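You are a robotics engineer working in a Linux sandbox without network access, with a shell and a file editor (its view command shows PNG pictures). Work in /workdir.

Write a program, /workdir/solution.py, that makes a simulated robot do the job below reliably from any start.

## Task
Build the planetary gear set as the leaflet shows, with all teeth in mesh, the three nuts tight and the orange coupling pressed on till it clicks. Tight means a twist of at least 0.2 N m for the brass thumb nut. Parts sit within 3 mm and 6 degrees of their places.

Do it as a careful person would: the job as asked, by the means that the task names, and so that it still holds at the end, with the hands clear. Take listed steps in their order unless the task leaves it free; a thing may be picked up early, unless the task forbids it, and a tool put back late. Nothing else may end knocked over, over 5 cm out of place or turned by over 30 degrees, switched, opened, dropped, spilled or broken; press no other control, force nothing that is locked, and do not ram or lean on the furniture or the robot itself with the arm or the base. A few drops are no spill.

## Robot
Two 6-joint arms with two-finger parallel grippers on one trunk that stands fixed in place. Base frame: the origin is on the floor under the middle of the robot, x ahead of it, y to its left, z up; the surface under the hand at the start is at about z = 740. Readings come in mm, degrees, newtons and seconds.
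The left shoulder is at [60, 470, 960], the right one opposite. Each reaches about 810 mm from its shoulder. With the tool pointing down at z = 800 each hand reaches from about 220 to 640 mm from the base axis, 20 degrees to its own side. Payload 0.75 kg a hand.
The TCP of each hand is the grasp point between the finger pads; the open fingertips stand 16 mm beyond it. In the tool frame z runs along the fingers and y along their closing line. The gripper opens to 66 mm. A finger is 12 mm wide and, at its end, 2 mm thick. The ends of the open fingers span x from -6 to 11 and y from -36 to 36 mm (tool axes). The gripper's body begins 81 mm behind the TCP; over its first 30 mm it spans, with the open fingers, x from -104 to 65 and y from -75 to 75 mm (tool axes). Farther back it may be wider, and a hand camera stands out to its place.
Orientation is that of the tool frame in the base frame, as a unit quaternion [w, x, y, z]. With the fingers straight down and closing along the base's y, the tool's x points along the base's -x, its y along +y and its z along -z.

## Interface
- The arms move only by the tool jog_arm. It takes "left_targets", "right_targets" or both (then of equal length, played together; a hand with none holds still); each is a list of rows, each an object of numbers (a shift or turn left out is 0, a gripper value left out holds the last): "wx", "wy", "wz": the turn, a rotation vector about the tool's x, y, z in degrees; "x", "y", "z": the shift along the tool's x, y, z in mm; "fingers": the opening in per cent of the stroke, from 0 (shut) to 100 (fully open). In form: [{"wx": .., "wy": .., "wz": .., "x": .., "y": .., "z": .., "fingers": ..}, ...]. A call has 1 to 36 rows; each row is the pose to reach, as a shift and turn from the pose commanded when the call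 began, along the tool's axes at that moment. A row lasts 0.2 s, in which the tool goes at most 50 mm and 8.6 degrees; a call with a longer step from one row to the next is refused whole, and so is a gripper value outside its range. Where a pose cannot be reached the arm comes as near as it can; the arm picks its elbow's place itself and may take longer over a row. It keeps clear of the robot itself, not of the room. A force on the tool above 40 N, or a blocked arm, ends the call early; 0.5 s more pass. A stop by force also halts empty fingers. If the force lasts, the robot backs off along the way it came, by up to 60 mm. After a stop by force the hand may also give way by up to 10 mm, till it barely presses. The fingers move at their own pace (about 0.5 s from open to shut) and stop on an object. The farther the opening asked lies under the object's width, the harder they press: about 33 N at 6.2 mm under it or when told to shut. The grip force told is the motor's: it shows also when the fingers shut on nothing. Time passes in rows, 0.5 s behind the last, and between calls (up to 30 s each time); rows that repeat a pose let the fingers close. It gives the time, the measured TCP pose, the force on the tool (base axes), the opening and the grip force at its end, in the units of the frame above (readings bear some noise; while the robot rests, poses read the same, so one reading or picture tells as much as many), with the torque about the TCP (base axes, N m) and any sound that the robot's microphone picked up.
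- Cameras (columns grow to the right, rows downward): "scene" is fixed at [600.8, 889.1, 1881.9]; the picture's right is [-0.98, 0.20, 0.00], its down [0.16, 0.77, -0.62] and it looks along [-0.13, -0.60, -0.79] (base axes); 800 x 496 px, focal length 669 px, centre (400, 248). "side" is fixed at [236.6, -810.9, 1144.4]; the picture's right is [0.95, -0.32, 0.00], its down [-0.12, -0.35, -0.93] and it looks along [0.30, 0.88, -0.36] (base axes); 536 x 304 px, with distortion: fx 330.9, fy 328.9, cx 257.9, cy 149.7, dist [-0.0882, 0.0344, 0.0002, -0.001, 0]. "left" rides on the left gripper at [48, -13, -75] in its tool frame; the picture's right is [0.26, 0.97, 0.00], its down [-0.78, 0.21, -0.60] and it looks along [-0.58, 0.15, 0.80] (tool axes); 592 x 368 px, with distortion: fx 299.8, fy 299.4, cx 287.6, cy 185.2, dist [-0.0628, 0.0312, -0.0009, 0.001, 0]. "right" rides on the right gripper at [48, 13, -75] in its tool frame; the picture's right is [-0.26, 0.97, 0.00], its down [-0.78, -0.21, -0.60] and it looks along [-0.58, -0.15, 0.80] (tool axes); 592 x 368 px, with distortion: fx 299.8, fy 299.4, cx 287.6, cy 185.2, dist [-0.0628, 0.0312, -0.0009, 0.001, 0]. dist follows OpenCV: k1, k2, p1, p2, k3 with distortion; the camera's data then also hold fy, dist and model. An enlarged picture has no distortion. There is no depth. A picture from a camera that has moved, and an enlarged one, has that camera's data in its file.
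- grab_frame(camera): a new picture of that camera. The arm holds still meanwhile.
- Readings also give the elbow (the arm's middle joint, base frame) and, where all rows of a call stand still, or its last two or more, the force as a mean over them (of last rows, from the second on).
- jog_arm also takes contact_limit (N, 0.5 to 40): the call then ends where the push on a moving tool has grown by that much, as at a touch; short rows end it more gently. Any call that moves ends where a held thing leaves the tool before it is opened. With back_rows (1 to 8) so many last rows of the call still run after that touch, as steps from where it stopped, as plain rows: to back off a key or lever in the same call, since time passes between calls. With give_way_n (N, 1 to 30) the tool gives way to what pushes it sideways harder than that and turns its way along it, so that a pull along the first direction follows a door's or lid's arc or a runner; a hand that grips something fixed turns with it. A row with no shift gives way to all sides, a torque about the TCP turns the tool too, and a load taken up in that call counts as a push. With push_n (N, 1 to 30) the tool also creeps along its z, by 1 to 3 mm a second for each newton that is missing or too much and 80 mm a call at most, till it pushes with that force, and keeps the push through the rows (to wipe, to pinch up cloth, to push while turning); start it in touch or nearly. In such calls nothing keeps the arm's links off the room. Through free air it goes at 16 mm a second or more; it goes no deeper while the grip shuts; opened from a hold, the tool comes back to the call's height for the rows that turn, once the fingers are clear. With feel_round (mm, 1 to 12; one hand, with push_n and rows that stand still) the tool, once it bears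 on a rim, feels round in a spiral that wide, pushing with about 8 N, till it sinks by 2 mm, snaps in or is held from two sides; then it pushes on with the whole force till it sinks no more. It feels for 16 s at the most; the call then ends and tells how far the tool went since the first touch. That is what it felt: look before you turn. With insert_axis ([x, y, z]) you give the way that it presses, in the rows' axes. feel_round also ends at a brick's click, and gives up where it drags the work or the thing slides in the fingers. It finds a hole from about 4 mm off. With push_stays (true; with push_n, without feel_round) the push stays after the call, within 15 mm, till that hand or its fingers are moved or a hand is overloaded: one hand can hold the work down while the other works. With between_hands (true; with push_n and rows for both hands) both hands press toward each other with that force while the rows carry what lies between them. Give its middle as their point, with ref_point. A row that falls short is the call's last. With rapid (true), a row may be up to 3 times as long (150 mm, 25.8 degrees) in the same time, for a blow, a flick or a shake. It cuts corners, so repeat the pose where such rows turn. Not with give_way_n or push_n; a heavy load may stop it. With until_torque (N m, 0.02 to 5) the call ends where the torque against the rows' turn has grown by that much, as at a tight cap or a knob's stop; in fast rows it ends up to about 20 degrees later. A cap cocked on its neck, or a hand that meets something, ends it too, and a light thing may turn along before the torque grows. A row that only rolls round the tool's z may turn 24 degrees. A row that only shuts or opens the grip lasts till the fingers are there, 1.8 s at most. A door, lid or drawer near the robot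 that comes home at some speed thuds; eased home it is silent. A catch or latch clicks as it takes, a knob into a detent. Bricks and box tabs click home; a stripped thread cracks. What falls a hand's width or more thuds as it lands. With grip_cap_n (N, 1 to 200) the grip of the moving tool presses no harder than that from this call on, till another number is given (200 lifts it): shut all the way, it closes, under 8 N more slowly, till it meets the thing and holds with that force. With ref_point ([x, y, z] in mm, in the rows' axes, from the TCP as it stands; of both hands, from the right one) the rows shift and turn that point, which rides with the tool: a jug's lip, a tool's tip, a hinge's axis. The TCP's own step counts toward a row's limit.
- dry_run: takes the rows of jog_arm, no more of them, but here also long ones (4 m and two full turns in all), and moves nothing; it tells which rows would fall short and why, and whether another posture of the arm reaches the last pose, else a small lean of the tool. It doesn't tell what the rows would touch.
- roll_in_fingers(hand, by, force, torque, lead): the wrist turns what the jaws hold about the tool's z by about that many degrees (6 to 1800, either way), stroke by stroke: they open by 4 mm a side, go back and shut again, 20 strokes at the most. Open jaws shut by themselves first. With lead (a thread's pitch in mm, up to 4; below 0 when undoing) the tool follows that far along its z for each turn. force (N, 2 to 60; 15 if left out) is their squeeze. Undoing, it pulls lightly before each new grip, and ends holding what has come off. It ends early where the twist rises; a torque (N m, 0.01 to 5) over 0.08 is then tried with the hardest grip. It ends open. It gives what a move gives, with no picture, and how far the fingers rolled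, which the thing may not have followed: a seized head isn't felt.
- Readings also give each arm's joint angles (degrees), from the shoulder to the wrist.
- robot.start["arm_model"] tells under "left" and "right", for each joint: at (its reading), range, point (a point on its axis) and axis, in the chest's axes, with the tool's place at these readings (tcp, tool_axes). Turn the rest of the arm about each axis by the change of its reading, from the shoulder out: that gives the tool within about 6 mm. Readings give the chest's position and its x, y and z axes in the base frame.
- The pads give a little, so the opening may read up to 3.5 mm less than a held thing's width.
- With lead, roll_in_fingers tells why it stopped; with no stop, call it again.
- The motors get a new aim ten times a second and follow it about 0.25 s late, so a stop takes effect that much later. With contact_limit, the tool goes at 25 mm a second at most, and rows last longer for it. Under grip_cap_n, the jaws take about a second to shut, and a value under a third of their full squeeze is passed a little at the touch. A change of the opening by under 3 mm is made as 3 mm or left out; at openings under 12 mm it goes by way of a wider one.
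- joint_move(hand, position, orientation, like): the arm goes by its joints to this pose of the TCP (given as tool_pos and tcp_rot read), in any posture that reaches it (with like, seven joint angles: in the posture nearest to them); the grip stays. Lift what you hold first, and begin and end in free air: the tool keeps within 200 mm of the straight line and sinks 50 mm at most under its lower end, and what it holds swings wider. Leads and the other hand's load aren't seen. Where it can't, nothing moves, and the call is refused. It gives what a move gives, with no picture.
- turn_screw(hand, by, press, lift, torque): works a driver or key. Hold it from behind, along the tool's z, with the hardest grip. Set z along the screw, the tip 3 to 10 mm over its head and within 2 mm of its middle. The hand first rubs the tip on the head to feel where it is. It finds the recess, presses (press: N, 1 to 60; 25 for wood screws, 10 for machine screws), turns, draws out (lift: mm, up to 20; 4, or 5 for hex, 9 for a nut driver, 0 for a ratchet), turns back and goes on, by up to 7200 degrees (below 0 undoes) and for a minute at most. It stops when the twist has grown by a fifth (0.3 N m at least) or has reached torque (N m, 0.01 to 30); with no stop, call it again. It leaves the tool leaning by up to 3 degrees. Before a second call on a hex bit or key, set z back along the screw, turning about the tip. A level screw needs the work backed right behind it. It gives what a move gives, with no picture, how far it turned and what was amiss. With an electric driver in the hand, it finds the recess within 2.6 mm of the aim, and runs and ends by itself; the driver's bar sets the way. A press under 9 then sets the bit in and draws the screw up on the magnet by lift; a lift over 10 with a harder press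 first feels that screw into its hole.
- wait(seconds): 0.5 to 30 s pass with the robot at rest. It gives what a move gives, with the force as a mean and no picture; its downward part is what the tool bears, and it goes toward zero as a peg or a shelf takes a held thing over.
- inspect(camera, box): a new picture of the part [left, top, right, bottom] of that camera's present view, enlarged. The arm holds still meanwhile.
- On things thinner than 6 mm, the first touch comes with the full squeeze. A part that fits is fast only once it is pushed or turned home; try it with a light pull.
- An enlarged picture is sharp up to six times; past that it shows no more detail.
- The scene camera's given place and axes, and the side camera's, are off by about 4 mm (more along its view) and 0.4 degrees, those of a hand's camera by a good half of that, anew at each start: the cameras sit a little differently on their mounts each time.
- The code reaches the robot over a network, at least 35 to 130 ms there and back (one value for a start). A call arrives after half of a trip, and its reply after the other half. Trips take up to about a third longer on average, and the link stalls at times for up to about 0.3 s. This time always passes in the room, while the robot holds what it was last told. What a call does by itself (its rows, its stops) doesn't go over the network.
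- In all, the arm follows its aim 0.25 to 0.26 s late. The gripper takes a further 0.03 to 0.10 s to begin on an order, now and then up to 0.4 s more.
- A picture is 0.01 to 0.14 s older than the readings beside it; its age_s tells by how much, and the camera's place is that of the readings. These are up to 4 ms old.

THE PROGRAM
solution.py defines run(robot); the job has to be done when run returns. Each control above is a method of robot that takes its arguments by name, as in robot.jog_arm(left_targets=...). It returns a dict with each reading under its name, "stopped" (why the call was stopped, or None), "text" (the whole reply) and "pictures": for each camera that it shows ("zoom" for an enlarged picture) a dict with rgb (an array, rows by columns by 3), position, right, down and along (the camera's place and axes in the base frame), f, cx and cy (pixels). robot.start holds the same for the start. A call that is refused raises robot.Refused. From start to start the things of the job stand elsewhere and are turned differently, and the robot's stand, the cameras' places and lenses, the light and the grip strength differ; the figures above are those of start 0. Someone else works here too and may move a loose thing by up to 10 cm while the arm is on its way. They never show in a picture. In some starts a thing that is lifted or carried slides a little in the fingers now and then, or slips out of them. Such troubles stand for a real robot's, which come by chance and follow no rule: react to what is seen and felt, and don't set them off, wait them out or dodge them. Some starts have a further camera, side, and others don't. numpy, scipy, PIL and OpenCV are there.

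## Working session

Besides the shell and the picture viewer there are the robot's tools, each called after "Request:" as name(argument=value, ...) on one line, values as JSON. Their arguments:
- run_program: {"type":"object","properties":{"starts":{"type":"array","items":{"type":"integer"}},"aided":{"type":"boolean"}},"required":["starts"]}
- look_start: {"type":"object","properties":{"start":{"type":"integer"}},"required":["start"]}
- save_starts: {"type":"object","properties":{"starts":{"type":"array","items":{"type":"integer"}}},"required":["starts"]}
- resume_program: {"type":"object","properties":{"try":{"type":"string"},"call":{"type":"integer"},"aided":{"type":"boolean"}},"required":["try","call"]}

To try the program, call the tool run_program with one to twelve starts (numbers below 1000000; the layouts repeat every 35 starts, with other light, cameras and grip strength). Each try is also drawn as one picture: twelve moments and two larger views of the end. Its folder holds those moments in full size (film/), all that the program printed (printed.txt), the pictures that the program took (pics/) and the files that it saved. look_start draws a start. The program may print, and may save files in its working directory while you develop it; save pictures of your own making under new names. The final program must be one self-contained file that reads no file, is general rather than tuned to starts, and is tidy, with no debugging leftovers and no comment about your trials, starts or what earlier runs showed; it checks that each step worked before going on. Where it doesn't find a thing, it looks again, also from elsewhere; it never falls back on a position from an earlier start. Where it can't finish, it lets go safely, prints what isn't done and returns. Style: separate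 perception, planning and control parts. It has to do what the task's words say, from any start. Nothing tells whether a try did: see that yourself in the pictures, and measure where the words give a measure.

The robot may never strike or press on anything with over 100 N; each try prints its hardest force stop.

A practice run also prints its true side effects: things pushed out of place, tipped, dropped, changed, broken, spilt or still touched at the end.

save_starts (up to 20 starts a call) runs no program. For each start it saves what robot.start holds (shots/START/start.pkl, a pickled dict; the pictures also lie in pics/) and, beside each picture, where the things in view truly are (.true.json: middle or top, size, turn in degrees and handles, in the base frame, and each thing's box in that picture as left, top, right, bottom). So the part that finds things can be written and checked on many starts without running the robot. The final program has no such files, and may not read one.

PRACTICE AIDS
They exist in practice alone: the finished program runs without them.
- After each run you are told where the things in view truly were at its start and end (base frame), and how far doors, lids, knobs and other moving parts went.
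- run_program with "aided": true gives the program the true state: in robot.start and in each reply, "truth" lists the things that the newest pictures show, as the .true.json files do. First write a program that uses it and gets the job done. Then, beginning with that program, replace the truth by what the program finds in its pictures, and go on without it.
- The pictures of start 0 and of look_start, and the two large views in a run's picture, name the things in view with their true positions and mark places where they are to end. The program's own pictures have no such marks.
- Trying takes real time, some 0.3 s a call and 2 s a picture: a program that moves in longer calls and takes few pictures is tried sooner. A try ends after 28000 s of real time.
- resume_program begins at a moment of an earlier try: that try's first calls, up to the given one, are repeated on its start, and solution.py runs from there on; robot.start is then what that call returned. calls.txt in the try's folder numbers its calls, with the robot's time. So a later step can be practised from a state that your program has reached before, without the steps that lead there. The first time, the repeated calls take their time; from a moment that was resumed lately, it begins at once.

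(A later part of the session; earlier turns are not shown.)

Request:
run_program(starts=[47,48,49,50,51,52,53,54,55,56,57,58])

```text
start 47: the program ran to its end; ended at 1302 s after 799 calls; force stops 3, the hardest at 40 N; side effects: none; picture: runs/040_start47/film.png
truly, at the start (base frame, mm): gear housing middle [522.0, 156.0, 790.0], turned 19.0 degrees; large bearing middle [389.0, 464.0, 746.0], turned -174.0 degrees; planet carrier middle [688.0, 447.0, 762.0], turned -130.0 degrees; planet pin middle [488.0, 462.0, 756.0], turned 152.0 degrees; bronze bush middle [281.0, 344.0, 749.0], turned -68.0 degrees; planet gear middle [313.0, 217.0, 748.0], turned -81.0 degrees; planet pin middle [425.0, 411.0, 756.0], turned -173.0 degrees; bronze bush middle [323.0, 418.0, 749.0], turned -96.0 degrees; planet gear middle [333.0, 332.0, 748.0], turned 21.0 degrees; planet pin middle [295.0, 166.0, 756.0], turned 43.0 degrees; bronze bush middle [579.0, 577.0, 749.0], turned 81.0 degrees; planet gear middle [414.0, 536.0, 748.0], turned 150.0 degrees; ring gear middle [506.0, -44.0, 749.0], turned -90.0 degrees; sun gear shaft middle [278.0, 65.0, 775.0], turned 63.0 degrees; carrier top middle [501.0, -190.0, 745.0], turned 16.0 degrees; housing cover middle [355.0, -65.0, 756.0], turned -90.0 degrees
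truly, at the end (base frame, mm): gear housing middle [456.0, 193.0, 790.0], turned 15.0 degrees; large bearing middle [460.0, 194.0, 776.0], turned 153.0 degrees; planet carrier middle [453.0, 192.0, 793.0], turned -166.0 degrees; planet pin middle [431.0, 186.0, 802.0], turned 129.0 degrees; bronze bush middle [467.0, 223.0, 803.0], turned -100.0 degrees; planet gear middle [467.0, 223.0, 804.0], turned -81.0 degrees; planet pin middle [467.0, 223.0, 803.0], turned -178.0 degrees; bronze bush middle [431.0, 186.0, 803.0], turned -112.0 degrees; planet gear middle [431.0, 186.0, 804.0], turned 14.0 degrees; planet gear middle [481.0, 173.0, 804.0], turned 109.0 degrees; ring gear middle [450.0, 191.0, 803.0], turned 16.0 degrees; sun gear shaft middle [460.0, 194.0, 831.0], turned 91.0 degrees; carrier top middle [461.0, 201.0, 816.0], turned 76.0 degrees; housing cover middle [462.0, 204.0, 828.0], turned -104.0 degrees; small bearing middle [460.0, 194.0, 844.0], turned 28.0 degrees; brass thumb nut middle [506.0, 147.0, 838.0], turned 145.0 degrees
Trying again: the nut does not come tight.
Trying again: the thumb nut slipped out of the fingers.
Trying again: the thumb nut caught on its way in.
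Stopping: time limit.
Not mounted: thumb nut, orange coupling.

start 48: the program ran to its end; ended at 1360 s after 858 calls; force stops 0; side effects: none; picture: runs/040_start48/film.png
truly, at the start (base frame, mm): gear housing middle [506.0, 130.0, 790.0], turned 89.0 degrees; large bearing middle [337.0, 349.0, 746.0], turned -33.0 degrees; planet carrier middle [638.0, 389.0, 765.0], turned 142.0 degrees; planet pin middle [609.0, 272.0, 756.0], turned 87.0 degrees; bronze bush middle [385.0, 276.0, 749.0], turned -67.0 degrees; planet gear middle [496.0, 602.0, 748.0], turned 77.0 degrees; planet pin middle [662.0, 192.0, 756.0], turned -179.0 degrees; bronze bush middle [539.0, 254.0, 749.0], turned -69.0 degrees; planet gear middle [337.0, 511.0, 748.0], turned 57.0 degrees; planet pin middle [614.0, 230.0, 756.0], turned 41.0 degrees; bronze bush middle [376.0, 216.0, 749.0], turned 119.0 degrees; planet gear middle [403.0, 429.0, 748.0], turned 120.0 degrees; ring gear middle [575.0, -35.0, 749.0], turned -90.0 degrees; sun gear shaft middle [518.0, 315.0, 775.0], turned 97.0 degrees; carrier top middle [674.0, -180.0, 745.0], turned -36.0 degrees; housing cover middle [404.0, -109.0, 756.0], turned 23.0 degrees
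truly, at the end (base frame, mm): gear housing middle [484.0, 171.0, 790.0], turned 89.0 degrees; large bearing middle [484.0, 175.0, 776.0], turned -46.0 degrees; planet carrier middle [478.0, 179.0, 793.0], turned 148.0 degrees; planet pin middle [459.0, 191.0, 802.0], turned 69.0 degrees; bronze bush middle [484.0, 145.0, 803.0], turned -107.0 degrees; planet gear middle [484.0, 145.0, 804.0], turned 14.0 degrees; planet pin middle [484.0, 145.0, 802.0], turned 163.0 degrees; bronze bush middle [459.0, 190.0, 803.0], turned -81.0 degrees; planet gear middle [511.0, 189.0, 804.0], turned 42.0 degrees; planet pin middle [511.0, 189.0, 802.0], turned 49.0 degrees; bronze bush middle [511.0, 189.0, 803.0], turned 151.0 degrees; planet gear middle [459.0, 190.0, 804.0], turned 90.0 degrees; ring gear middle [475.0, 180.0, 803.0], turned -31.0 degrees; sun gear shaft middle [485.0, 175.0, 831.0], turned 88.0 degrees; carrier top middle [491.0, 178.0, 816.0], turned 28.0 degrees; housing cover middle [484.0, 165.0, 828.0], turned 89.0 degrees
Trying again: the fingers missed the planet pin.
Trying again: the sun gear shaft caught on its way in.
Trying again: the nut does not run down its stud.
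Trying again: the thumb nut slipped out of the fingers.
Trying again: the thumb nut caught on its way in.
Stopping: too many mishaps.
Not mounted: thumb nut, orange coupling.

start 49: the program ran to its end; ended at 994 s after 692 calls; force stops 2, the hardest at 40 N; side effects: none; picture: runs/040_start49/film.png
truly, at the start (base frame, mm): gear housing middle [456.0, 91.0, 790.0], turned 83.0 degrees; large bearing middle [469.0, 314.0, 746.0], turned 87.0 degrees; planet carrier middle [578.0, 534.0, 762.0], turned 180.0 degrees; planet pin middle [317.0, 342.0, 756.0], turned -105.0 degrees; bronze bush middle [433.0, 380.0, 749.0], turned -28.0 degrees; planet gear middle [460.0, 560.0, 748.0], turned 174.0 degrees; planet pin middle [602.0, 188.0, 756.0], turned -23.0 degrees; bronze bush middle [685.0, 406.0, 749.0], turned -161.0 degrees; planet gear middle [374.0, 304.0, 748.0], turned -110.0 degrees; planet pin middle [402.0, 443.0, 756.0], turned -55.0 degrees; bronze bush middle [302.0, 383.0, 749.0], turned -179.0 degrees; planet gear middle [475.0, 437.0, 748.0], turned -178.0 degrees; ring gear middle [538.0, -135.0, 749.0], turned -61.0 degrees; sun gear shaft middle [292.0, 16.0, 775.0], turned 51.0 degrees; carrier top middle [610.0, -278.0, 745.0], turned -80.0 degrees; housing cover middle [355.0, -115.0, 756.0], turned -90.0 degrees
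truly, at the end (base frame, mm): gear housing middle [433.0, 117.0, 790.0], turned 89.0 degrees; large bearing middle [433.0, 121.0, 776.0], turned 70.0 degrees; planet carrier middle [427.0, 125.0, 793.0], turned 151.0 degrees; planet pin middle [459.0, 137.0, 803.0], turned -127.0 degrees; bronze bush middle [407.0, 137.0, 803.0], turned -48.0 degrees; planet gear middle [407.0, 137.0, 804.0], turned 121.0 degrees; planet pin middle [433.0, 92.0, 803.0], turned -39.0 degrees; bronze bush middle [434.0, 92.0, 803.0], turned 150.0 degrees; planet gear middle [458.0, 137.0, 804.0], turned -86.0 degrees; planet pin middle [407.0, 137.0, 802.0], turned -83.0 degrees; bronze bush middle [459.0, 137.0, 803.0], turned -176.0 degrees; planet gear middle [434.0, 92.0, 804.0], turned 131.0 degrees; ring gear middle [425.0, 127.0, 818.0], turned -31.0 degrees; sun gear shaft middle [271.0, 109.0, 775.0], turned 55.0 degrees; carrier top middle [610.0, -278.0, 745.0], turned -80.0 degrees; housing cover middle [497.0, -382.0, 756.0], turned -130.0 degrees
Trying again: the large bearing caught on its way in.
Trying again: the bronze bush is not where it was.
Trying again: the ring gear does not sit in its place.
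Trying again: the ring gear slipped out of the fingers.
Stopping: no ring gear was found.
Not mounted: ring gear, sun gear shaft, carrier top, housing cover, small bearing, thumb nut, orange coupling.

start 50: the program ran to its end; ended at 898 s after 585 calls; force stops 5, the hardest at 40 N; side effects: none; picture: runs/040_start50/film.png
truly, at the start (base frame, mm): gear housing middle [538.0, 95.0, 790.0], turned -87.0 degrees; large bearing middle [732.0, 420.0, 746.0], turned -34.0 degrees; planet carrier middle [483.0, 564.0, 762.0], turned 124.0 degrees; planet pin middle [371.0, 168.0, 756.0], turned -131.0 degrees; bronze bush middle [691.0, 157.0, 749.0], turned 3.0 degrees; planet gear middle [393.0, 57.0, 748.0], turned 38.0 degrees; planet pin middle [481.0, 365.0, 756.0], turned -168.0 degrees; bronze bush middle [734.0, 349.0, 749.0], turned 104.0 degrees; planet gear middle [472.0, 438.0, 748.0], turned 157.0 degrees; planet pin middle [594.0, 273.0, 756.0], turned -40.0 degrees; bronze bush middle [485.0, 287.0, 749.0], turned 5.0 degrees; planet gear middle [603.0, 556.0, 748.0], turned -82.0 degrees; ring gear middle [653.0, -111.0, 749.0], turned 179.0 degrees; sun gear shaft middle [418.0, 347.0, 775.0], turned 137.0 degrees; carrier top middle [562.0, -302.0, 745.0], turned -79.0 degrees; housing cover middle [439.0, -108.0, 756.0], turned -94.0 degrees
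truly, at the end (base frame, mm): gear housing middle [469.0, 209.0, 790.0], turned -89.0 degrees; large bearing middle [470.0, 206.0, 776.0], turned -63.0 degrees; planet carrier middle [470.0, 213.0, 793.0], turned 91.0 degrees; planet pin middle [444.0, 190.0, 802.0], turned -166.0 degrees; bronze bush middle [470.0, 236.0, 803.0], turned 44.0 degrees; planet gear middle [471.0, 236.0, 804.0], turned 44.0 degrees; planet pin middle [496.0, 191.0, 802.0], turned 174.0 degrees; bronze bush middle [444.0, 190.0, 803.0], turned 48.0 degrees; planet gear middle [497.0, 191.0, 804.0], turned 127.0 degrees; planet pin middle [470.0, 236.0, 802.0], turned -56.0 degrees; bronze bush middle [497.0, 191.0, 803.0], turned -6.0 degrees; planet gear middle [444.0, 190.0, 804.0], turned -98.0 degrees; ring gear middle [523.0, -298.0, 749.0], turned 180.0 degrees; sun gear shaft middle [418.0, 347.0, 775.0], turned 137.0 degrees; carrier top middle [597.0, -439.0, 745.0], turned -94.0 degrees; housing cover middle [439.0, -108.0, 756.0], turned -94.0 degrees
Trying again: the thumb nut is not where it was.
Trying again: the fingers missed the bronze bush.
Trying again: the fingers missed the thumb nut.
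Stopping: a step failed too often.
Not mounted: ring gear, sun gear shaft, carrier top, housing cover, small bearing, thumb nut, orange coupling.

start 51: the program ran to its end; ended at 1060 s after 738 calls; force stops 5, the hardest at 40 N; side effects: none; picture: runs/040_start51/film.png
truly, at the start (base frame, mm): gear housing middle [484.0, -35.0, 790.0], turned -84.0 degrees; large bearing middle [300.0, -51.0, 746.0], turned -62.0 degrees; planet carrier middle [548.0, 226.0, 767.0], turned -94.0 degrees; planet pin middle [362.0, 16.0, 756.0], turned 2.0 degrees; bronze bush middle [358.0, -119.0, 749.0], turned 72.0 degrees; planet gear middle [649.0, 315.0, 748.0], turned 17.0 degrees; planet pin middle [368.0, -27.0, 756.0], turned -103.0 degrees; bronze bush middle [475.0, 247.0, 749.0], turned -155.0 degrees; planet gear middle [475.0, 332.0, 748.0], turned 4.0 degrees; planet pin middle [259.0, 190.0, 756.0], turned -40.0 degrees; bronze bush middle [284.0, 89.0, 749.0], turned 88.0 degrees; planet gear middle [360.0, 224.0, 748.0], turned -44.0 degrees; ring gear middle [509.0, -230.0, 749.0], turned -89.0 degrees; sun gear shaft middle [272.0, 22.0, 775.0], turned -61.0 degrees; carrier top middle [608.0, -378.0, 745.0], turned -114.0 degrees; housing cover middle [336.0, -247.0, 756.0], turned -70.0 degrees
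truly, at the end (base frame, mm): gear housing middle [429.0, -133.0, 790.0], turned -87.0 degrees; large bearing middle [429.0, -137.0, 776.0], turned -83.0 degrees; planet carrier middle [423.0, -141.0, 793.0], turned -149.0 degrees; planet pin middle [404.0, -152.0, 803.0], turned -16.0 degrees; bronze bush middle [404.0, -152.0, 803.0], turned 63.0 degrees; planet gear middle [428.0, -107.0, 804.0], turned -34.0 degrees; planet pin middle [456.0, -151.0, 802.0], turned -116.0 degrees; bronze bush middle [429.0, -107.0, 803.0], turned 170.0 degrees; planet gear middle [404.0, -152.0, 804.0], turned -54.0 degrees; planet pin middle [429.0, -107.0, 802.0], turned -92.0 degrees; planet gear middle [456.0, -151.0, 804.0], turned -112.0 degrees; ring gear middle [428.0, -128.0, 803.0], turned -87.0 degrees; sun gear shaft middle [272.0, 22.0, 775.0], turned -61.0 degrees; carrier top middle [608.0, -378.0, 745.0], turned -114.0 degrees; housing cover middle [327.0, -350.0, 756.0], turned -86.0 degrees; small bearing middle [513.0, -417.0, 745.0], turned -56.0 degrees
Trying again: the ring gear does not sit in its place.
Trying again: the ring gear slipped out of the fingers.
Stopping: no ring gear was found.
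Not mounted: ring gear, sun gear shaft, carrier top, housing cover, small bearing, thumb nut, orange coupling.

start 52: the program ran to its end; ended at 1014 s after 688 calls; force stops 2, the hardest at 40 N; side effects: none; picture: runs/040_start52/film.png
truly, at the start (base frame, mm): gear housing middle [486.0, -68.0, 790.0], turned -85.0 degrees; large bearing middle [467.0, 224.0, 746.0], turned -5.0 degrees; planet carrier middle [530.0, 403.0, 762.0], turned 24.0 degrees; planet pin middle [331.0, 178.0, 756.0], turned 66.0 degrees; bronze bush middle [442.0, 352.0, 749.0], turned -84.0 degrees; planet gear middle [460.0, 153.0, 748.0], turned -14.0 degrees; planet pin middle [382.0, 88.0, 756.0], turned 49.0 degrees; bronze bush middle [281.0, 199.0, 749.0], turned -99.0 degrees; planet gear middle [400.0, 151.0, 748.0], turned -47.0 degrees; planet pin middle [374.0, 28.0, 756.0], turned -47.0 degrees; bronze bush middle [258.0, -50.0, 749.0], turned -179.0 degrees; planet gear middle [291.0, 120.0, 748.0], turned -30.0 degrees; ring gear middle [502.0, -495.0, 749.0], turned 179.0 degrees; sun gear shaft middle [608.0, -42.0, 775.0], turned -171.0 degrees; carrier top middle [357.0, -495.0, 745.0], turned -70.0 degrees; housing cover middle [479.0, -310.0, 756.0], turned -122.0 degrees
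truly, at the end (base frame, mm): gear housing middle [449.0, -137.0, 790.0], turned -83.0 degrees; large bearing middle [450.0, -141.0, 776.0], turned -62.0 degrees; planet carrier middle [457.0, -144.0, 793.0], turned -16.0 degrees; planet pin middle [478.0, -150.0, 802.0], turned 42.0 degrees; bronze bush middle [478.0, -150.0, 803.0], turned -175.0 degrees; planet gear middle [443.0, -113.0, 804.0], turned -47.0 degrees; planet pin middle [443.0, -112.0, 802.0], turned 40.0 degrees; bronze bush middle [443.0, -113.0, 803.0], turned -126.0 degrees; planet gear middle [478.0, -150.0, 804.0], turned -120.0 degrees; planet pin middle [428.0, -162.0, 802.0], turned -56.0 degrees; bronze bush middle [428.0, -162.0, 803.0], turned 158.0 degrees; planet gear middle [429.0, -162.0, 804.0], turned -51.0 degrees; ring gear middle [449.0, -131.0, 803.0], turned -83.0 degrees; sun gear shaft middle [608.0, -42.0, 775.0], turned -171.0 degrees; carrier top middle [357.0, -495.0, 745.0], turned -70.0 degrees; housing cover middle [479.0, -310.0, 756.0], turned -122.0 degrees
Trying again: the fingers missed the planet pin.
Trying again: the fingers missed the planet gear.
Trying again: the ring gear does not sit in its place.
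Trying again: the ring gear slipped out of the fingers.
Stopping: no ring gear was found.
Not mounted: ring gear, sun gear shaft, carrier top, housing cover, small bearing, thumb nut, orange coupling.

start 53: the program ran to its end; ended at 1123 s after 743 calls; force stops 19, the hardest at 40 N; side effects: none; picture: runs/040_start53/film.png
truly, at the start (base frame, mm): gear housing middle [609.0, 64.0, 790.0], turned 144.0 degrees; large bearing middle [475.0, 354.0, 746.0], turned -152.0 degrees; planet carrier middle [762.0, 245.0, 762.0], turned 105.0 degrees; planet pin middle [443.0, 164.0, 756.0], turned -67.0 degrees; bronze bush middle [577.0, 393.0, 749.0], turned -127.0 degrees; planet gear middle [409.0, -5.0, 748.0], turned 142.0 degrees; planet pin middle [458.0, 2.0, 756.0], turned 112.0 degrees; bronze bush middle [524.0, 244.0, 749.0], turned 127.0 degrees; planet gear middle [414.0, 249.0, 748.0], turned -159.0 degrees; planet pin middle [469.0, 228.0, 756.0], turned -171.0 degrees; bronze bush middle [503.0, 470.0, 749.0], turned 151.0 degrees; planet gear middle [402.0, 396.0, 748.0], turned 101.0 degrees; ring gear middle [617.0, -150.0, 749.0], turned -93.0 degrees; sun gear shaft middle [581.0, 265.0, 775.0], turned -11.0 degrees; carrier top middle [655.0, -318.0, 745.0], turned 148.0 degrees; housing cover middle [453.0, -148.0, 756.0], turned -87.0 degrees
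truly, at the end (base frame, mm): gear housing middle [462.0, 193.0, 790.0], turned 146.0 degrees; large bearing middle [459.0, 195.0, 776.0], turned -140.0 degrees; planet carrier middle [459.0, 202.0, 793.0], turned 89.0 degrees; planet pin middle [484.0, 178.0, 803.0], turned -57.0 degrees; bronze bush middle [433.0, 180.0, 803.0], turned -139.0 degrees; planet gear middle [433.0, 180.0, 804.0], turned -179.0 degrees; planet pin middle [460.0, 224.0, 802.0], turned 147.0 degrees; bronze bush middle [459.0, 224.0, 803.0], turned 111.0 degrees; planet gear middle [459.0, 225.0, 804.0], turned -179.0 degrees; planet pin middle [433.0, 180.0, 802.0], turned 166.0 degrees; bronze bush middle [484.0, 178.0, 803.0], turned 111.0 degrees; planet gear middle [484.0, 178.0, 804.0], turned 75.0 degrees; ring gear middle [460.0, 205.0, 803.0], turned -95.0 degrees; sun gear shaft middle [460.0, 194.0, 831.0], turned -24.0 degrees; carrier top middle [461.0, 314.0, 750.0], turned 166.0 degrees; housing cover middle [423.0, -434.0, 756.0], turned -121.0 degrees
Trying again: the ring gear caught on its way in.
Trying again: the ring gear caught on its way in.
Trying again: the carrier top caught on its way in.
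Stopping: the carrier top cannot be taken.
Not mounted: carrier top, housing cover, small bearing, thumb nut, orange coupling.

start 54: the program ran to its end; ended at 860 s after 565 calls; force stops 2, the hardest at 40 N; side effects: none; picture: runs/040_start54/film.png
truly, at the start (base frame, mm): gear housing middle [486.0, 63.0, 790.0], turned -1.0 degrees; large bearing middle [341.0, 437.0, 746.0], turned 67.0 degrees; planet carrier middle [422.0, 242.0, 762.0], turned 45.0 degrees; planet pin middle [503.0, 180.0, 756.0], turned 51.0 degrees; bronze bush middle [503.0, 522.0, 749.0], turned -109.0 degrees; planet gear middle [301.0, 366.0, 748.0], turned 123.0 degrees; planet pin middle [280.0, 218.0, 756.0], turned -13.0 degrees; bronze bush middle [451.0, 358.0, 749.0], turned 84.0 degrees; planet gear middle [283.0, 258.0, 748.0], turned 87.0 degrees; planet pin middle [637.0, 192.0, 756.0], turned 126.0 degrees; bronze bush middle [374.0, 349.0, 749.0], turned 69.0 degrees; planet gear middle [337.0, 235.0, 748.0], turned -15.0 degrees; ring gear middle [545.0, -109.0, 749.0], turned -93.0 degrees; sun gear shaft middle [279.0, 8.0, 775.0], turned 69.0 degrees; carrier top middle [546.0, -250.0, 745.0], turned -82.0 degrees; housing cover middle [346.0, -178.0, 756.0], turned -82.0 degrees
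truly, at the end (base frame, mm): gear housing middle [400.0, 127.0, 790.0], turned -3.0 degrees; large bearing middle [404.0, 127.0, 776.0], turned 29.0 degrees; planet carrier middle [408.0, 133.0, 793.0], turned 57.0 degrees; planet pin middle [418.0, 99.0, 802.0], turned 35.0 degrees; bronze bush middle [417.0, 100.0, 803.0], turned -159.0 degrees; planet gear middle [374.0, 128.0, 804.0], turned 100.0 degrees; planet pin middle [421.0, 151.0, 803.0], turned -6.0 degrees; bronze bush middle [374.0, 128.0, 803.0], turned 53.0 degrees; planet gear middle [418.0, 100.0, 804.0], turned 86.0 degrees; planet pin middle [374.0, 128.0, 802.0], turned 75.0 degrees; bronze bush middle [421.0, 151.0, 803.0], turned 5.0 degrees; planet gear middle [421.0, 151.0, 804.0], turned 18.0 degrees; ring gear middle [291.0, -40.0, 749.0], turned -60.0 degrees; sun gear shaft middle [277.0, 248.0, 775.0], turned 89.0 degrees; carrier top middle [546.0, -250.0, 745.0], turned -82.0 degrees; housing cover middle [362.0, -483.0, 756.0], turned -130.0 degrees
Trying again: the planet gear slipped out of the fingers.
Trying again: the ring gear slipped out of the fingers.
Trying again: the fingers missed the ring gear.
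Trying again: the fingers missed the ring gear.
Trying again: the fingers missed the ring gear.
Stopping: too many mishaps.
Not mounted: ring gear, sun gear shaft, carrier top, housing cover, small bearing, thumb nut, orange coupling.

start 55: the program ran to its end; ended at 1260 s after 838 calls; force stops 2, the hardest at 40 N; side effects: none; picture: runs/040_start55/film.png
truly, at the start (base frame, mm): gear housing middle [492.0, 167.0, 790.0], turned -87.0 degrees; large bearing middle [467.0, 314.0, 746.0], turned -84.0 degrees; planet carrier middle [670.0, 489.0, 762.0], turned -42.0 degrees; planet pin middle [283.0, 199.0, 756.0], turned 170.0 degrees; bronze bush middle [311.0, 391.0, 749.0], turned 162.0 degrees; planet gear middle [484.0, 569.0, 748.0], turned -170.0 degrees; planet pin middle [570.0, 282.0, 756.0], turned 132.0 degrees; bronze bush middle [548.0, 580.0, 749.0], turned 126.0 degrees; planet gear middle [293.0, 538.0, 748.0], turned -150.0 degrees; planet pin middle [635.0, 222.0, 756.0], turned -3.0 degrees; bronze bush middle [667.0, 400.0, 749.0], turned -121.0 degrees; planet gear middle [357.0, 255.0, 748.0], turned 32.0 degrees; ring gear middle [532.0, -20.0, 749.0], turned -81.0 degrees; sun gear shaft middle [362.0, 417.0, 775.0], turned -106.0 degrees; carrier top middle [521.0, -176.0, 745.0], turned 46.0 degrees; housing cover middle [341.0, -44.0, 756.0], turned -55.0 degrees
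truly, at the end (base frame, mm): gear housing middle [452.0, 191.0, 790.0], turned -86.0 degrees; large bearing middle [452.0, 187.0, 776.0], turned -54.0 degrees; planet carrier middle [459.0, 184.0, 793.0], turned -27.0 degrees; planet pin middle [451.0, 217.0, 802.0], turned 164.0 degrees; bronze bush middle [451.0, 217.0, 803.0], turned 129.0 degrees; planet gear middle [451.0, 217.0, 804.0], turned 129.0 degrees; planet pin middle [479.0, 174.0, 802.0], turned 114.0 degrees; bronze bush middle [479.0, 174.0, 803.0], turned 77.0 degrees; planet gear middle [428.0, 171.0, 804.0], turned 180.0 degrees; planet pin middle [428.0, 171.0, 802.0], turned -37.0 degrees; bronze bush middle [428.0, 171.0, 803.0], turned -172.0 degrees; planet gear middle [480.0, 174.0, 804.0], turned 33.0 degrees; ring gear middle [452.0, 197.0, 803.0], turned -86.0 degrees; sun gear shaft middle [452.0, 187.0, 831.0], turned -135.0 degrees; carrier top middle [453.0, 195.0, 816.0], turned 93.0 degrees; housing cover middle [445.0, 182.0, 828.0], turned 34.0 degrees
Trying again: the fingers missed the planet pin.
Trying again: the housing cover does not sit in its place.
Trying again: the nut does not come tight.
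Trying again: the thumb nut slipped out of the fingers.
Stopping: time limit.
Not mounted: thumb nut, orange coupling.

start 56: the program ran to its end; ended at 261 s after 150 calls; force stops 0; side effects: none; picture: runs/040_start56/film.png
truly, at the start (base frame, mm): gear housing middle [445.0, 100.0, 790.0], turned -95.0 degrees; large bearing middle [283.0, 121.0, 746.0], turned 42.0 degrees; planet carrier middle [324.0, 382.0, 762.0], turned 175.0 degrees; planet pin middle [380.0, 238.0, 756.0], turned 173.0 degrees; bronze bush middle [540.0, 220.0, 749.0], turned -174.0 degrees; planet gear middle [255.0, 211.0, 748.0], turned -102.0 degrees; planet pin middle [559.0, 160.0, 756.0], turned -178.0 degrees; bronze bush middle [578.0, 333.0, 749.0], turned -90.0 degrees; planet gear middle [406.0, 514.0, 748.0], turned 43.0 degrees; planet pin middle [606.0, 176.0, 756.0], turned 163.0 degrees; bronze bush middle [377.0, 273.0, 749.0], turned -178.0 degrees; planet gear middle [253.0, 299.0, 748.0], turned 121.0 degrees; ring gear middle [469.0, -107.0, 749.0], turned -85.0 degrees; sun gear shaft middle [275.0, -8.0, 775.0], turned -60.0 degrees; carrier top middle [611.0, -255.0, 745.0], turned 65.0 degrees; housing cover middle [310.0, -117.0, 756.0], turned -88.0 degrees
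truly, at the end (base frame, mm): gear housing middle [445.0, 100.0, 790.0], turned -95.0 degrees; large bearing middle [283.0, 121.0, 746.0], turned 42.0 degrees; planet carrier middle [324.0, 382.0, 762.0], turned 175.0 degrees; planet pin middle [380.0, 238.0, 756.0], turned 173.0 degrees; bronze bush middle [540.0, 220.0, 749.0], turned -174.0 degrees; planet gear middle [255.0, 211.0, 748.0], turned -102.0 degrees; planet pin middle [559.0, 160.0, 756.0], turned -178.0 degrees; bronze bush middle [578.0, 333.0, 749.0], turned -90.0 degrees; planet gear middle [406.0, 514.0, 748.0], turned 43.0 degrees; planet pin middle [606.0, 176.0, 756.0], turned 163.0 degrees; bronze bush middle [377.0, 273.0, 749.0], turned -178.0 degrees; planet gear middle [253.0, 299.0, 748.0], turned 121.0 degrees; ring gear middle [469.0, -107.0, 749.0], turned -85.0 degrees; sun gear shaft middle [275.0, -8.0, 775.0], turned -60.0 degrees; carrier top middle [611.0, -255.0, 745.0], turned 65.0 degrees; housing cover middle [310.0, -117.0, 756.0], turned -88.0 degrees
Trying again: the fingers missed the gear housing.
Trying again: the fingers missed the gear housing.
Trying again: the fingers missed the gear housing.
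Trying again: the fingers missed the gear housing.
Trying again: the fingers missed the gear housing.
Stopping: too many mishaps.
Not mounted: large bearing, planet carrier, planet pin, bronze bush, planet gear, ring gear, sun gear shaft, carrier top, housing cover, small bearing, thumb nut, orange coupling.

start 57: the program ran to its end; ended at 1233 s after 793 calls; force stops 3, the hardest at 40 N; side effects: none; picture: runs/040_start57/film.png
truly, at the start (base frame, mm): gear housing middle [481.0, 51.0, 790.0], turned 1.0 degrees; large bearing middle [404.0, 304.0, 746.0], turned 164.0 degrees; planet carrier middle [580.0, 484.0, 762.0], turned 116.0 degrees; planet pin middle [593.0, 119.0, 756.0], turned 29.0 degrees; bronze bush middle [331.0, 295.0, 749.0], turned -168.0 degrees; planet gear middle [277.0, 279.0, 748.0], turned 117.0 degrees; planet pin middle [478.0, 376.0, 756.0], turned 35.0 degrees; bronze bush middle [400.0, 438.0, 749.0], turned 22.0 degrees; planet gear middle [338.0, 153.0, 748.0], turned -75.0 degrees; planet pin middle [487.0, 273.0, 756.0], turned -131.0 degrees; bronze bush middle [619.0, 331.0, 749.0], turned 115.0 degrees; planet gear middle [459.0, 199.0, 748.0], turned 173.0 degrees; ring gear middle [520.0, -147.0, 749.0], turned 172.0 degrees; sun gear shaft middle [349.0, 244.0, 775.0], turned -84.0 degrees; carrier top middle [526.0, -308.0, 745.0], turned 43.0 degrees; housing cover middle [338.0, -156.0, 756.0], turned 178.0 degrees
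truly, at the end (base frame, mm): gear housing middle [408.0, 128.0, 790.0], turned 3.0 degrees; large bearing middle [413.0, 128.0, 776.0], turned 144.0 degrees; planet carrier middle [416.0, 134.0, 793.0], turned 59.0 degrees; planet pin middle [382.0, 128.0, 802.0], turned -20.0 degrees; bronze bush middle [427.0, 102.0, 803.0], turned 177.0 degrees; planet gear middle [428.0, 154.0, 804.0], turned 84.0 degrees; planet pin middle [427.0, 102.0, 802.0], turned 21.0 degrees; bronze bush middle [428.0, 154.0, 803.0], turned 13.0 degrees; planet gear middle [382.0, 128.0, 804.0], turned -59.0 degrees; planet pin middle [428.0, 154.0, 802.0], turned -133.0 degrees; bronze bush middle [382.0, 128.0, 803.0], turned 96.0 degrees; planet gear middle [427.0, 102.0, 804.0], turned 158.0 degrees; ring gear middle [417.0, 136.0, 803.0], turned -117.0 degrees; sun gear shaft middle [412.0, 128.0, 831.0], turned -88.0 degrees; carrier top middle [416.0, 134.0, 816.0], turned 59.0 degrees; housing cover middle [417.0, 137.0, 828.0], turned -117.0 degrees
Trying again: the bronze bush is not where it was.
Trying again: the sun gear shaft caught on its way in.
Stopping: time limit.
Not mounted: thumb nut, orange coupling.

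start 58: the program ran to its end; ended at 1296 s after 832 calls; force stops 7, the hardest at 40 N; side effects: none; picture: runs/040_start58/film.png
truly, at the start (base frame, mm): gear housing middle [484.0, 49.0, 790.0], turned -88.0 degrees; large bearing middle [346.0, 225.0, 746.0], turned 179.0 degrees; planet carrier middle [613.0, 346.0, 762.0], turned 69.0 degrees; planet pin middle [641.0, 32.0, 756.0], turned -112.0 degrees; bronze bush middle [351.0, 64.0, 749.0], turned 53.0 degrees; planet gear middle [382.0, 316.0, 748.0], turned -173.0 degrees; planet pin middle [303.0, 176.0, 756.0], turned -108.0 degrees; bronze bush middle [405.0, 165.0, 749.0], turned -20.0 degrees; planet gear middle [293.0, -39.0, 748.0], turned -5.0 degrees; planet pin middle [258.0, 246.0, 756.0], turned 63.0 degrees; bronze bush middle [421.0, 261.0, 749.0], turned 132.0 degrees; planet gear middle [370.0, 377.0, 748.0], turned -178.0 degrees; ring gear middle [536.0, -167.0, 749.0], turned -2.0 degrees; sun gear shaft middle [286.0, 21.0, 775.0], turned -178.0 degrees; carrier top middle [495.0, -382.0, 745.0], turned -118.0 degrees; housing cover middle [333.0, -171.0, 756.0], turned 62.0 degrees
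truly, at the end (base frame, mm): gear housing middle [353.0, 134.0, 790.0], turned -88.0 degrees; large bearing middle [354.0, 130.0, 776.0], turned 172.0 degrees; planet carrier middle [354.0, 137.0, 793.0], turned 88.0 degrees; planet pin middle [355.0, 159.0, 802.0], turned -67.0 degrees; bronze bush middle [327.0, 116.0, 803.0], turned 66.0 degrees; planet gear middle [356.0, 159.0, 804.0], turned 168.0 degrees; planet pin middle [380.0, 114.0, 802.0], turned -103.0 degrees; bronze bush middle [380.0, 114.0, 803.0], turned 3.0 degrees; planet gear middle [380.0, 114.0, 804.0], turned 11.0 degrees; planet pin middle [327.0, 116.0, 802.0], turned 54.0 degrees; bronze bush middle [355.0, 159.0, 803.0], turned 102.0 degrees; planet gear middle [327.0, 116.0, 804.0], turned -171.0 degrees; ring gear middle [345.0, 124.0, 803.0], turned 32.0 degrees; sun gear shaft middle [354.0, 129.0, 831.0], turned -164.0 degrees; carrier top middle [360.0, 126.0, 816.0], turned -32.0 degrees; housing cover middle [345.0, 124.0, 828.0], turned 32.0 degrees
Trying again: the carrier top does not sit in its place.
Trying again: the fingers missed the small bearing.
Trying again: the small bearing does not sit in its place.
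Stopping: time limit.
Not mounted: thumb nut, orange coupling.
```

```bash
cd /workdir; for s in $(seq 47 58); do f=$(ls runs/040_start$s/ck/*.pkl | head -1); cp $f st/$((s%35)).pkl; tail -1 runs/040_start$s/log.txt; done; du -sh runs; df -h . | tail -1; grep -h -A400 "MOUNT.*thumb" runs/040_start57/log.txt | cut -c1-170 | head -90
```

```text
 799 1302.1 END real 2432 cpu 80
 858 1360.2 END real 2342 cpu 87
 692  993.5 END real 1646 cpu 116
 585  897.6 END real 1419 cpu 112
 738 1059.6 END real 1751 cpu 96
 688 1013.7 END real 1623 cpu 89
 743 1122.6 END real 2056 cpu 90
 565  860.2 END real 1370 cpu 108
 838 1260.2 END real 2429 cpu 87
 150  261.0 END real 503 cpu 65
 793 1233.2 END real 2411 cpu 102
 832 1296.3 END real 2425 cpu 113
2.8G	runs
/dev/vda        252G  4.5G   77G   6% /
 713 1098.6 MOUNT left thumb nut (270 60) cost 0.5 head -93 lean 0 -> (345 125)
 715 1104.7  loose 0.81 [ 0.6  1.3 -0.2  0.  -0.   0. ]
 718 1108.7  gripped w 24.6 F 32.8 err [-0.9  0.6 -0.1]
 720 1110.5  held 0.93 n76 [ 0.3  1.   0.7  0.8  0.2 -0. ]
 722 1115.2  held 0.95 n76 [ 0.1 -0.  -0.  -0.1 -0.4  0. ]
 723 1115.2  align [ 0.5  2.3 16.4  0.1 -0.6  0.1] asm 0.60 n123 [ 0.4  0.1 -0.2] carrier 0.00 -64.2
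 725 1116.4  align [-1.2  2.1 12.9  0.3 -0.1 -0.1] asm 0.59 n121 [0.2 0.  0. ] carrier 0.00 -64.2
 727 1117.5  align [-0.2 -0.5 13.2 -0.1  0.1 -0.2] asm 0.59 n124 [ 0.2  0.  -0.1] carrier 0.00 -64.2
 728 1119.0  sink 5.5 [ 0.4 -2.1 10.4 -0.3  0.1  0.3] F [ 0.8  1.4 10.3]
 730 1123.0  held 0.97 n76 [ 0.1  0.  -0.   0.4 -0.3  0. ]
 730 1123.0  ! work 1.5 4 [ 0.1 -1.8 10.4  0.2 -0.3  0.4] F [-0.8  1.5  7.4]
 731 1124.3  sink 5.5 [-0.5 -2.9  9.5 -0.5  0.1  0.4] F [ 3.4 -2.6 11.7]
 733 1128.3  held 0.94 n76 [ 0.1  0.1  0.5 -0.2 -0.4 -0. ]
 733 1128.3  ! work 3.0 6 [-0.2  0.5  6.3  0.2 -0.4  0.4] F [-0.2  1.3  5.6]
 734 1129.2  sink 5.5 [-0.1  0.6  6.4 -0.  -0.1  0.4] F [ 5.4 -6.3 -1.9]
 735 1130.8  sink -3.0 [-0.   0.1  5.5 -0.1  0.1  0.4] F [-6.   7.5 19.3]
 740 1139.4  seated 0.89 n80 [-0.3  0.6  6.  -0.4  0.   0.4]
 745 1149.4  seated 0.88 n80 [-0.3  0.5  5.1 -0.3  0.1  0.4]
 750 1158.2  seated 0.88 n80 [-0.2  0.6  4.  -0.2  0.  -0. ]
 755 1167.7  seated 0.85 n80 [-0.4  0.6  3.5 -0.5  0.1 -0. ]
 760 1176.7  seated 0.82 n80 [-0.4  0.4  2.5 -0.4  0.1 -0. ]
 765 1186.7  seated 0.85 n80 [-0.3  0.5  1.5 -0.4  0.   0. ]
 769 1195.0  seated 0.90 n80 [-0.2  0.6  0.6 -0.3 -0.   0. ]
 771 1204.4  roll 155 Tz -0.15 w 24.6 False
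 773 1206.8  roll 145 Tz -0.13 w 24.6 False
 776 1208.8  seated 0.89 n80 [-0.3  0.5  0.5 -0.5 -0.   0. ]
 778 1211.7  roll 155 Tz -0.14 w 24.6 False
 780 1214.0  roll 145 Tz -0.1 w 24.6 False
 783 1215.6  seated 0.86 n80 [-0.3  0.4  0.4 -0.5  0.  -0. ]
 785 1218.4  roll 155 Tz -0.17 w 24.6 False
 787 1220.7  roll 145 Tz -0.14 w 24.6 False
 788 1222.4 !! TIME LIMIT
 793 1233.2 END real 2411 cpu 102
```

```bash
cd /workdir; for s in 47 55 48 58; do echo == $s; grep -h -A400 "MOUNT.*thumb" runs/040_start$s/log.txt | grep -v "held\|align\|loose" | cut -c1-150 | head -44; done
```

```text
== 47
 548  872.4 MOUNT left thumb nut (440 340) cost 0.6 head -19 lean 0 -> (506 146)
 553  882.5  gripped w 24.6 F 32.8 err [ 0.5 -0.4 -0.2]
 563  894.3  sink 5.5 [ 0.   0.1  7.  -0.   0.  -0. ] F [ 2.1 -1.   7.1]
 564  896.2  sink -3.0 [ 0.5  0.2  6.6  0.  -0.2 -0. ] F [-1.8  0.7 16.9]
 569  905.0  seated 0.88 n80 [ 0.2  0.   6.3 -0.2  0.  -0. ]
 574  915.4  seated 0.87 n80 [ 0.5  0.2  5.4 -0.1 -0.3  0. ]
 578  924.5  seated 0.88 n80 [ 0.4  0.2  4.4  0.  -0.1  0. ]
 582  932.5  seated 0.87 n80 [ 0.4  0.3  3.5 -0.2 -0.  -0. ]
 586  940.7  seated 0.89 n80 [ 0.3  0.1  2.7 -0.2 -0.  -0. ]
 590  949.4  seated 0.87 n80 [ 0.5 -0.   2.  -0.1 -0.3  0. ]
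 594  957.7  seated 0.88 n80 [ 0.6  0.   1.2 -0.2 -0.3  0. ]
 598  964.3  seated 0.88 n80 [ 0.4  0.1  0.5  0.   0.1 -0. ]
 601  968.5  roll 155 Tz -0.09 w 24.6 False
 603  970.9  roll 145 Tz -0.16 w 24.6 False
 606  972.0  seated 0.86 n80 [ 0.2  0.2  0.6 -0.3  0.1 -0. ]
 609  976.0  roll 155 Tz -0.28 w 24.3 False
 611  978.6  roll 145 Tz -0.19 w 24.6 False
 614  979.8  seated 0.88 n80 [ 0.5  0.2  0.6  0.  -0.2  0. ]
 617  984.8  roll 155 Tz -0.1 w 24.6 False
 619  987.2  roll 145 Tz -0.21 w 24.6 False
 622  988.4  seated 0.88 n80 [ 0.4  0.1  0.7 -0.  -0.1  0. ]
 625  993.2  roll 155 Tz -0.15 w 24.6 False
 627  995.6  roll 145 Tz -0.19 w 24.6 False
 630  996.8  seated 0.86 n80 [ 0.4  0.2  0.6 -0.1 -0.   0. ]
 631  998.7 !! MISHAP the nut does not come tight
 635 1005.5 MOUNT left thumb nut (506 146) cost 0.6 head -36 lean 0 -> (395 175)
 637 1007.8  seated 0.76 n80 [ 0.7 -0.4  0.  -0.7 -1.4  0. ]
 640 1012.0  gripped w 24.9 F 33.1 err [ 0.3 -0.4 -0. ]
 641 1014.5 !! MISHAP the thumb nut slipped out of the fingers
 641 1014.5 SEARCH thumb nut
 645 1018.0 identify (546 115) a216 r20 None  | planet pin 0.49 n12 bronze bush 0.38 n22 orange coupling 0.26 n78 0.4s
 645 1018.0 scanned left (474 186) missing 1
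 648 1022.0 identify (564 151) a134 r15 None  | planet pin 0.19 n64 thumb nut 0.17 n56 small bearing 0.16 n113 0.4s
 648 1022.0 scanned left (464 158) missing 1
 651 1027.7 identify (519 96) a287 r24 None  | planet pin 0.46 n19 bronze bush 0.36 n30 orange coupling 0.34 n75 0.4s
 651 1027.7 scanned left (506 189) missing 1
 655 1033.3 identify (555 55) a478 r24 None  | planet pin 0.34 n67 thumb nut 0.31 n76 small bearing 0.31 n165 0.4s
 655 1033.3 scanned left (402 374) missing 1
 658 1036.9 identify (588 75) a539 r25 None  | planet pin 0.36 n69 planet gear 0.32 n56 orange coupling 0.31 n100 0.4s
 658 1036.9 scanned left (294 309) missing 1
 661 1041.3 identify (590 73) a556 r26 None  | thumb nut 0.43 n39 planet gear 0.42 n61 planet pin 0.35 n69 0.5s
 661 1041.3 scanned left (301 345) missing 1
 664 1045.2 identify (735 616) a142 r12 None  | planet gear 0.20 n80 orange coupling 0.15 n100 small bearing 0.15 n176 0.2s
 665 1045.2 identify (300 668) a79 r8 None  | thumb nut 0.03 n80 planet pin 0.03 n78 planet gear 0.02 n82 0.2s
== 55
 637  915.7 MOUNT left thumb nut (434 457) cost 0.3 head -2 lean 0 -> (514 155)
 642  925.6  gripped w 24.5 F 33.4 err [ 0.3 -0.8 -0.1]
 650  936.1  sink 5.5 [-0.8 -0.5  7.3  0.1 -0.2 -0.1] F [-2.9  1.5  7.2]
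 651  937.9  sink -3.0 [-0.2 -0.5  6.8 -0.  -0.6 -0.1] F [-0.5 -0.2 18.5]
 656  944.7  seated 0.84 n80 [ 0.2  0.2  5.7 -0.3 -0.4  0. ]
 661  954.0  seated 0.76 n80 [ 0.4  0.2  5.2 -0.1 -0.7  0. ]
 665  961.5  seated 0.79 n80 [ 0.3 -0.2  5.2 -0.2 -1.   0. ]
 669  969.6  seated 0.79 n80 [ 0.4  0.5  3.2 -0.3 -0.6 -0. ]
 673  977.4  seated 0.81 n80 [ 0.1  0.6  2.2 -0.1 -0.3 -0. ]
 677  985.0  seated 0.79 n80 [ 0.3  0.2  1.6 -0.1 -0.6  0. ]
 681  993.2  seated 0.79 n80 [ 0.4  0.3  0.8 -0.  -0.7  0. ]
 683 1002.3  roll 155 Tz -0.11 w 24.5 False
 685 1004.5  roll 145 Tz -0.11 w 24.5 False
 688 1006.5  seated 0.81 n80 [ 0.5 -0.   0.3 -0.2 -0.6 -0. ]
 690 1009.1  roll 155 Tz -0.14 w 24.5 False
 692 1011.3  roll 145 Tz -0.11 w 24.5 False
 695 1012.4  seated 0.77 n80 [ 0.3 -0.1  0.1 -0.2 -0.5 -0. ]
 697 1015.1  roll 155 Tz -0.17 w 24.5 False
 699 1017.3  roll 145 Tz -0.1 w 24.5 False
 702 1018.3  seated 0.76 n80 [ 0.5 -0.1  0.4 -0.1 -0.4 -0. ]
 704 1027.6  roll 155 Tz 0.02 w 0.0 False
 705 1034.9  roll 145 Tz 0.03 w 0.0 False
 708 1038.5  seated 0.79 n80 [ 0.6  0.2  0.5  0.2 -0.3  0. ]
 709 1041.8 !! MISHAP the nut does not come tight
 713 1047.8 MOUNT left thumb nut (513 156) cost 0.6 head -35 lean 0 -> (399 148)
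 715 1050.0  seated 0.72 n80 [ 0.4 -0.1  0.7  0.6 -1.3  0. ]
 718 1054.0  gripped w 24.8 F 32.7 err [-0.8  0.2 -2. ]
 719 1056.2 !! MISHAP the thumb nut slipped out of the fingers
 719 1056.2 SEARCH thumb nut
 723 1059.5 identify (701 152) a545 r56 None  | planet gear 0.52 n83 thumb nut 0.47 n80 planet pin 0.44 n80 0.3s
 724 1059.5 identify (557 128) a184 r19 None  | planet pin 0.27 n61 bronze bush 0.25 n44 orange coupling 0.22 n76 0.2s
 724 1059.5 scanned left (480 193) missing 1
 727 1063.4 identify (566 162) a235 r23 None  | planet pin 0.51 n14 bronze bush 0.49 n8 orange coupling 0.32 n76 0.3s
 727 1063.4 scanned left (471 163) missing 1
 730 1068.6 identify (525 100) a129 r14 None  | thumb nut 0.20 n46 small bearing 0.16 n115 large bearing 0.16 n124 0.3s
 730 1068.6 scanned left (513 196) missing 1
 734 1073.8 identify (565 68) a472 r24 None  | thumb nut 0.36 n48 planet pin 0.33 n46 orange coupling 0.32 n101 0.5s
 735 1073.8 identify (551 299) a150 r24 None  | bronze bush 0.32 n98 planet pin 0.22 n83 thumb nut 0.19 n80 0.7s
 735 1073.8 scanned left (403 374) missing 1
 738 1078.0 identify (598 90) a509 r25 None  | thumb nut 0.35 n45 planet pin 0.34 n65 bronze bush 0.34 n63 0.3s
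 738 1078.0 scanned left (296 309) missing 1
 740 1083.7 scanned left (411 260) missing 1
 743 1086.7 identify (615 139) a531 r24 None  | orange coupling 0.34 n101 planet pin 0.30 n58 small bearing 0.29 n161 0.4s
 743 1086.7 scanned left (274 207) missing 1
== 48
 627  967.9 MOUNT left thumb nut (316 161) cost 0.3 head -50 lean 0 -> (425 212)
 632  978.0  gripped w 24.8 F 33.1 err [-0.7  0.6 -0.4]
 645  990.7  sink 5.5 [-0.2  0.1  6.  -0.3 -0.4  0.1] F [1.8 0.9 7.3]
 646  992.3  sink -3.0 [ 0.1 -0.1  5.8 -0.4 -0.5  0.1] F [-9.4  6.3 15.6]
 651  999.8  seated 0.88 n80 [-1.1  0.6  6.2 -0.2 -0.4 -0. ]
 656 1009.1  seated 0.83 n80 [-1.   0.2  5.6 -0.2 -0.3 -0. ]
 661 1018.4  seated 0.82 n80 [-0.9  0.   5.  -0.4 -0.3 -0. ]
 666 1027.5  seated 0.85 n80 [-1.1  0.4  3.7 -0.1 -0.3  0. ]
 671 1036.6  seated 0.85 n80 [-1.   0.1  3.1 -0.3 -0.2 -0. ]
 676 1046.0  seated 0.87 n80 [-1.   0.2  2.1 -0.2 -0.3 -0. ]
 681 1054.9  seated 0.88 n80 [-1.1 -0.   1.3 -0.3 -0.1 -0. ]
 686 1063.5  seated 0.85 n80 [-0.8  0.1  1.1 -0.4 -0.4 -0. ]
 690 1069.0  seated 0.85 n80 [-0.9 -0.1  1.1 -0.4 -0.4 -0. ]
 696 1076.0  seated 0.80 n63 [-0.8 -0.1  0.9  0.  -0.4  0. ]
 697 1080.1 !! MISHAP the nut does not run down its stud
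 701 1086.5 MOUNT left thumb nut (424 211) cost 0.3 head -35 lean 0 -> (424 211)
 703 1088.7  seated 0.78 n80 [-0.3 -0.   0.5 -0.9 -0.3 -0. ]
 706 1092.9  gripped w 24.6 F 33.3 err [ 0.8 -0.6  0. ]
 707 1095.3 !! MISHAP the thumb nut slipped out of the fingers
 707 1095.3 SEARCH thumb nut
 711 1098.8 identify (734 123) a484 r34 None  | thumb nut 0.50 n80 planet gear 0.44 n80 bronze bush 0.41 n99 0.3s
 712 1098.8 identify (599 530) a199 r26 None  | bronze bush 0.17 n99 thumb nut 0.15 n80 planet pin 0.15 n77 0.4s
 712 1098.8 scanned left (393 251) missing 1
 715 1103.2 identify (658 123) a144 r16 None  | thumb nut 0.75 n34 planet gear 0.28 n45 bronze bush 0.27 n59 0.2s
 716 1103.2 identify (598 307) a137 r20 None  | thumb nut 0.16 n80 planet pin 0.15 n79 bronze bush 0.15 n98 0.5s
 716 1103.2 scanned left (382 222) missing 1
 718 1109.2 scanned left (425 254) missing 1
 722 1113.2 identify (598 526) a208 r25 None  | thumb nut 0.14 n80 bronze bush 0.13 n99 planet pin 0.13 n82 0.4s
 723 1113.2 identify (661 125) a182 r17 thumb nut [0.04, -0.48] | thumb nut 0.72 n76 planet gear 0.35 n81 small bearing 0.21 n108 0.2s
 723 1113.2 scanned left (399 376) missing 1
 725 1117.4 scanned left (297 307) missing 1
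 727 1121.2 scanned left (318 388) missing 1
 729 1124.8 scanned left (273 206) missing 1
 731 1129.1 scanned left (466 411) missing 1
 733 1132.3 scanned left (422 276) missing 1
 736 1136.9 identify (790 659) a2420 r55 None  | planet pin 0.23 n78 sun gear shaft 0.15 n127 planet gear 0.15 n80 0.5s
 736 1136.9 scanned left (398 465) missing 1
 740 1145.4 scanned right (314 -248) missing 1
 743 1148.6 identify (740 -565) a678 r65 None  | planet pin 0.34 n77 bronze bush 0.30 n99 thumb nut 0.29 n80 0.4s
 743 1148.6 scanned right (378 -348) missing 1
 745 1152.8 scanned right (272 -206) missing 1
 748 1156.0 identify (541 -562) a312 r58 None  | thumb nut 0.30 n80 planet pin 0.29 n82 planet gear 0.21 n83 0.2s
 749 1156.0 identify (616 -562) a125 r17 None  | bronze bush 0.16 n99 small bearing 0.14 n179 planet gear 0.14 n83 0.2s
 750 1156.0 identify (514 -564) a97 r28 None  | planet gear 0.18 n84 bronze bush 0.16 n99 thumb nut 0.16 n80 0.2s
== 58
 776 1192.8 MOUNT left thumb nut (541 471) cost 0.3 head 0 lean 0 -> (416 93)
 782 1204.9  gripped w 24.4 F 33.2 err [ 3.6 -1.6  2.4]
 788 1215.4  sink 5.5 [ 0.6 -1.4 10.4 -0.3 -0.4  0.1] F [ 0.5 -0.2 10.8]
 790 1219.4  ! work 1.5 4 [ 0.3 -1.4 10.6  0.7  0.7 -0.1] F [-6.7  7.1  9.8]
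 791 1220.7  sink 5.5 [ 1.1 -1.7 10.2 -0.4 -0.5 -0. ] F [ 8.9 -9.5  1. ]
 793 1224.7  ! work 3.0 6 [0.4 0.8 6.4 0.2 0.1 0.1] F [ 0.2  0.3 10.5]
 794 1225.6  sink 5.5 [0.1 1.5 6.3 0.3 0.1 0.1] F [ 3.4 -3.   2.3]
 795 1227.2  sink -3.0 [ 0.9  1.   5.7 -0.1 -0.3  0.1] F [-1.2  1.5 17.6]
 800 1234.1  seated 0.85 n80 [ 0.4 -0.1  6.3 -0.3  0.1  0. ]
 805 1243.0  seated 0.86 n80 [ 0.4 -0.3  5.6 -0.3 -0.1  0. ]
 810 1251.9  seated 0.86 n80 [ 0.3 -0.3  4.6 -0.2  0.  -0. ]
 815 1260.4  seated 0.85 n80 [ 0.4 -0.3  3.7 -0.3  0.3 -0. ]
 819 1268.6  seated 0.87 n80 [ 0.4 -0.3  2.9 -0.3 -0.1  0. ]
 823 1276.8  seated 0.87 n80 [ 0.3 -0.4  2.  -0.4  0.2 -0. ]
 827 1285.0  seated 0.86 n80 [ 0.2 -0.4  1.  -0.1  0.2  0. ]
 828 1287.5 !! TIME LIMIT
 832 1296.3 END real 2425 cpu 113
```

```bash
cd /workdir; sed -n '765,790p' runs/040_start57/calls.txt | cut -c1-420
```

```text
765 1186.9 s inspect
766 1190.8 s jog_arm
767 1195.0 s jog_arm
768 1195.1 s inspect
769 1195.4 s inspect
770 1203.4 s jog_arm
771 1204.4 s jog_arm
772 1205.8 s jog_arm
773 1206.8 s jog_arm
774 1208.8 s jog_arm
775 1208.9 s inspect
776 1209.0 s inspect
777 1210.7 s jog_arm
778 1211.7 s jog_arm
779 1213.0 s jog_arm
780 1214.0 s jog_arm
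781 1215.6 s jog_arm
782 1215.7 s inspect
783 1215.8 s inspect
784 1217.4 s jog_arm
785 1218.4 s jog_arm
786 1219.8 s jog_arm
787 1220.7 s jog_arm
788 1222.4 s jog_arm
789 1223.2 s jog_arm
790 1225.4 s jog_arm
```

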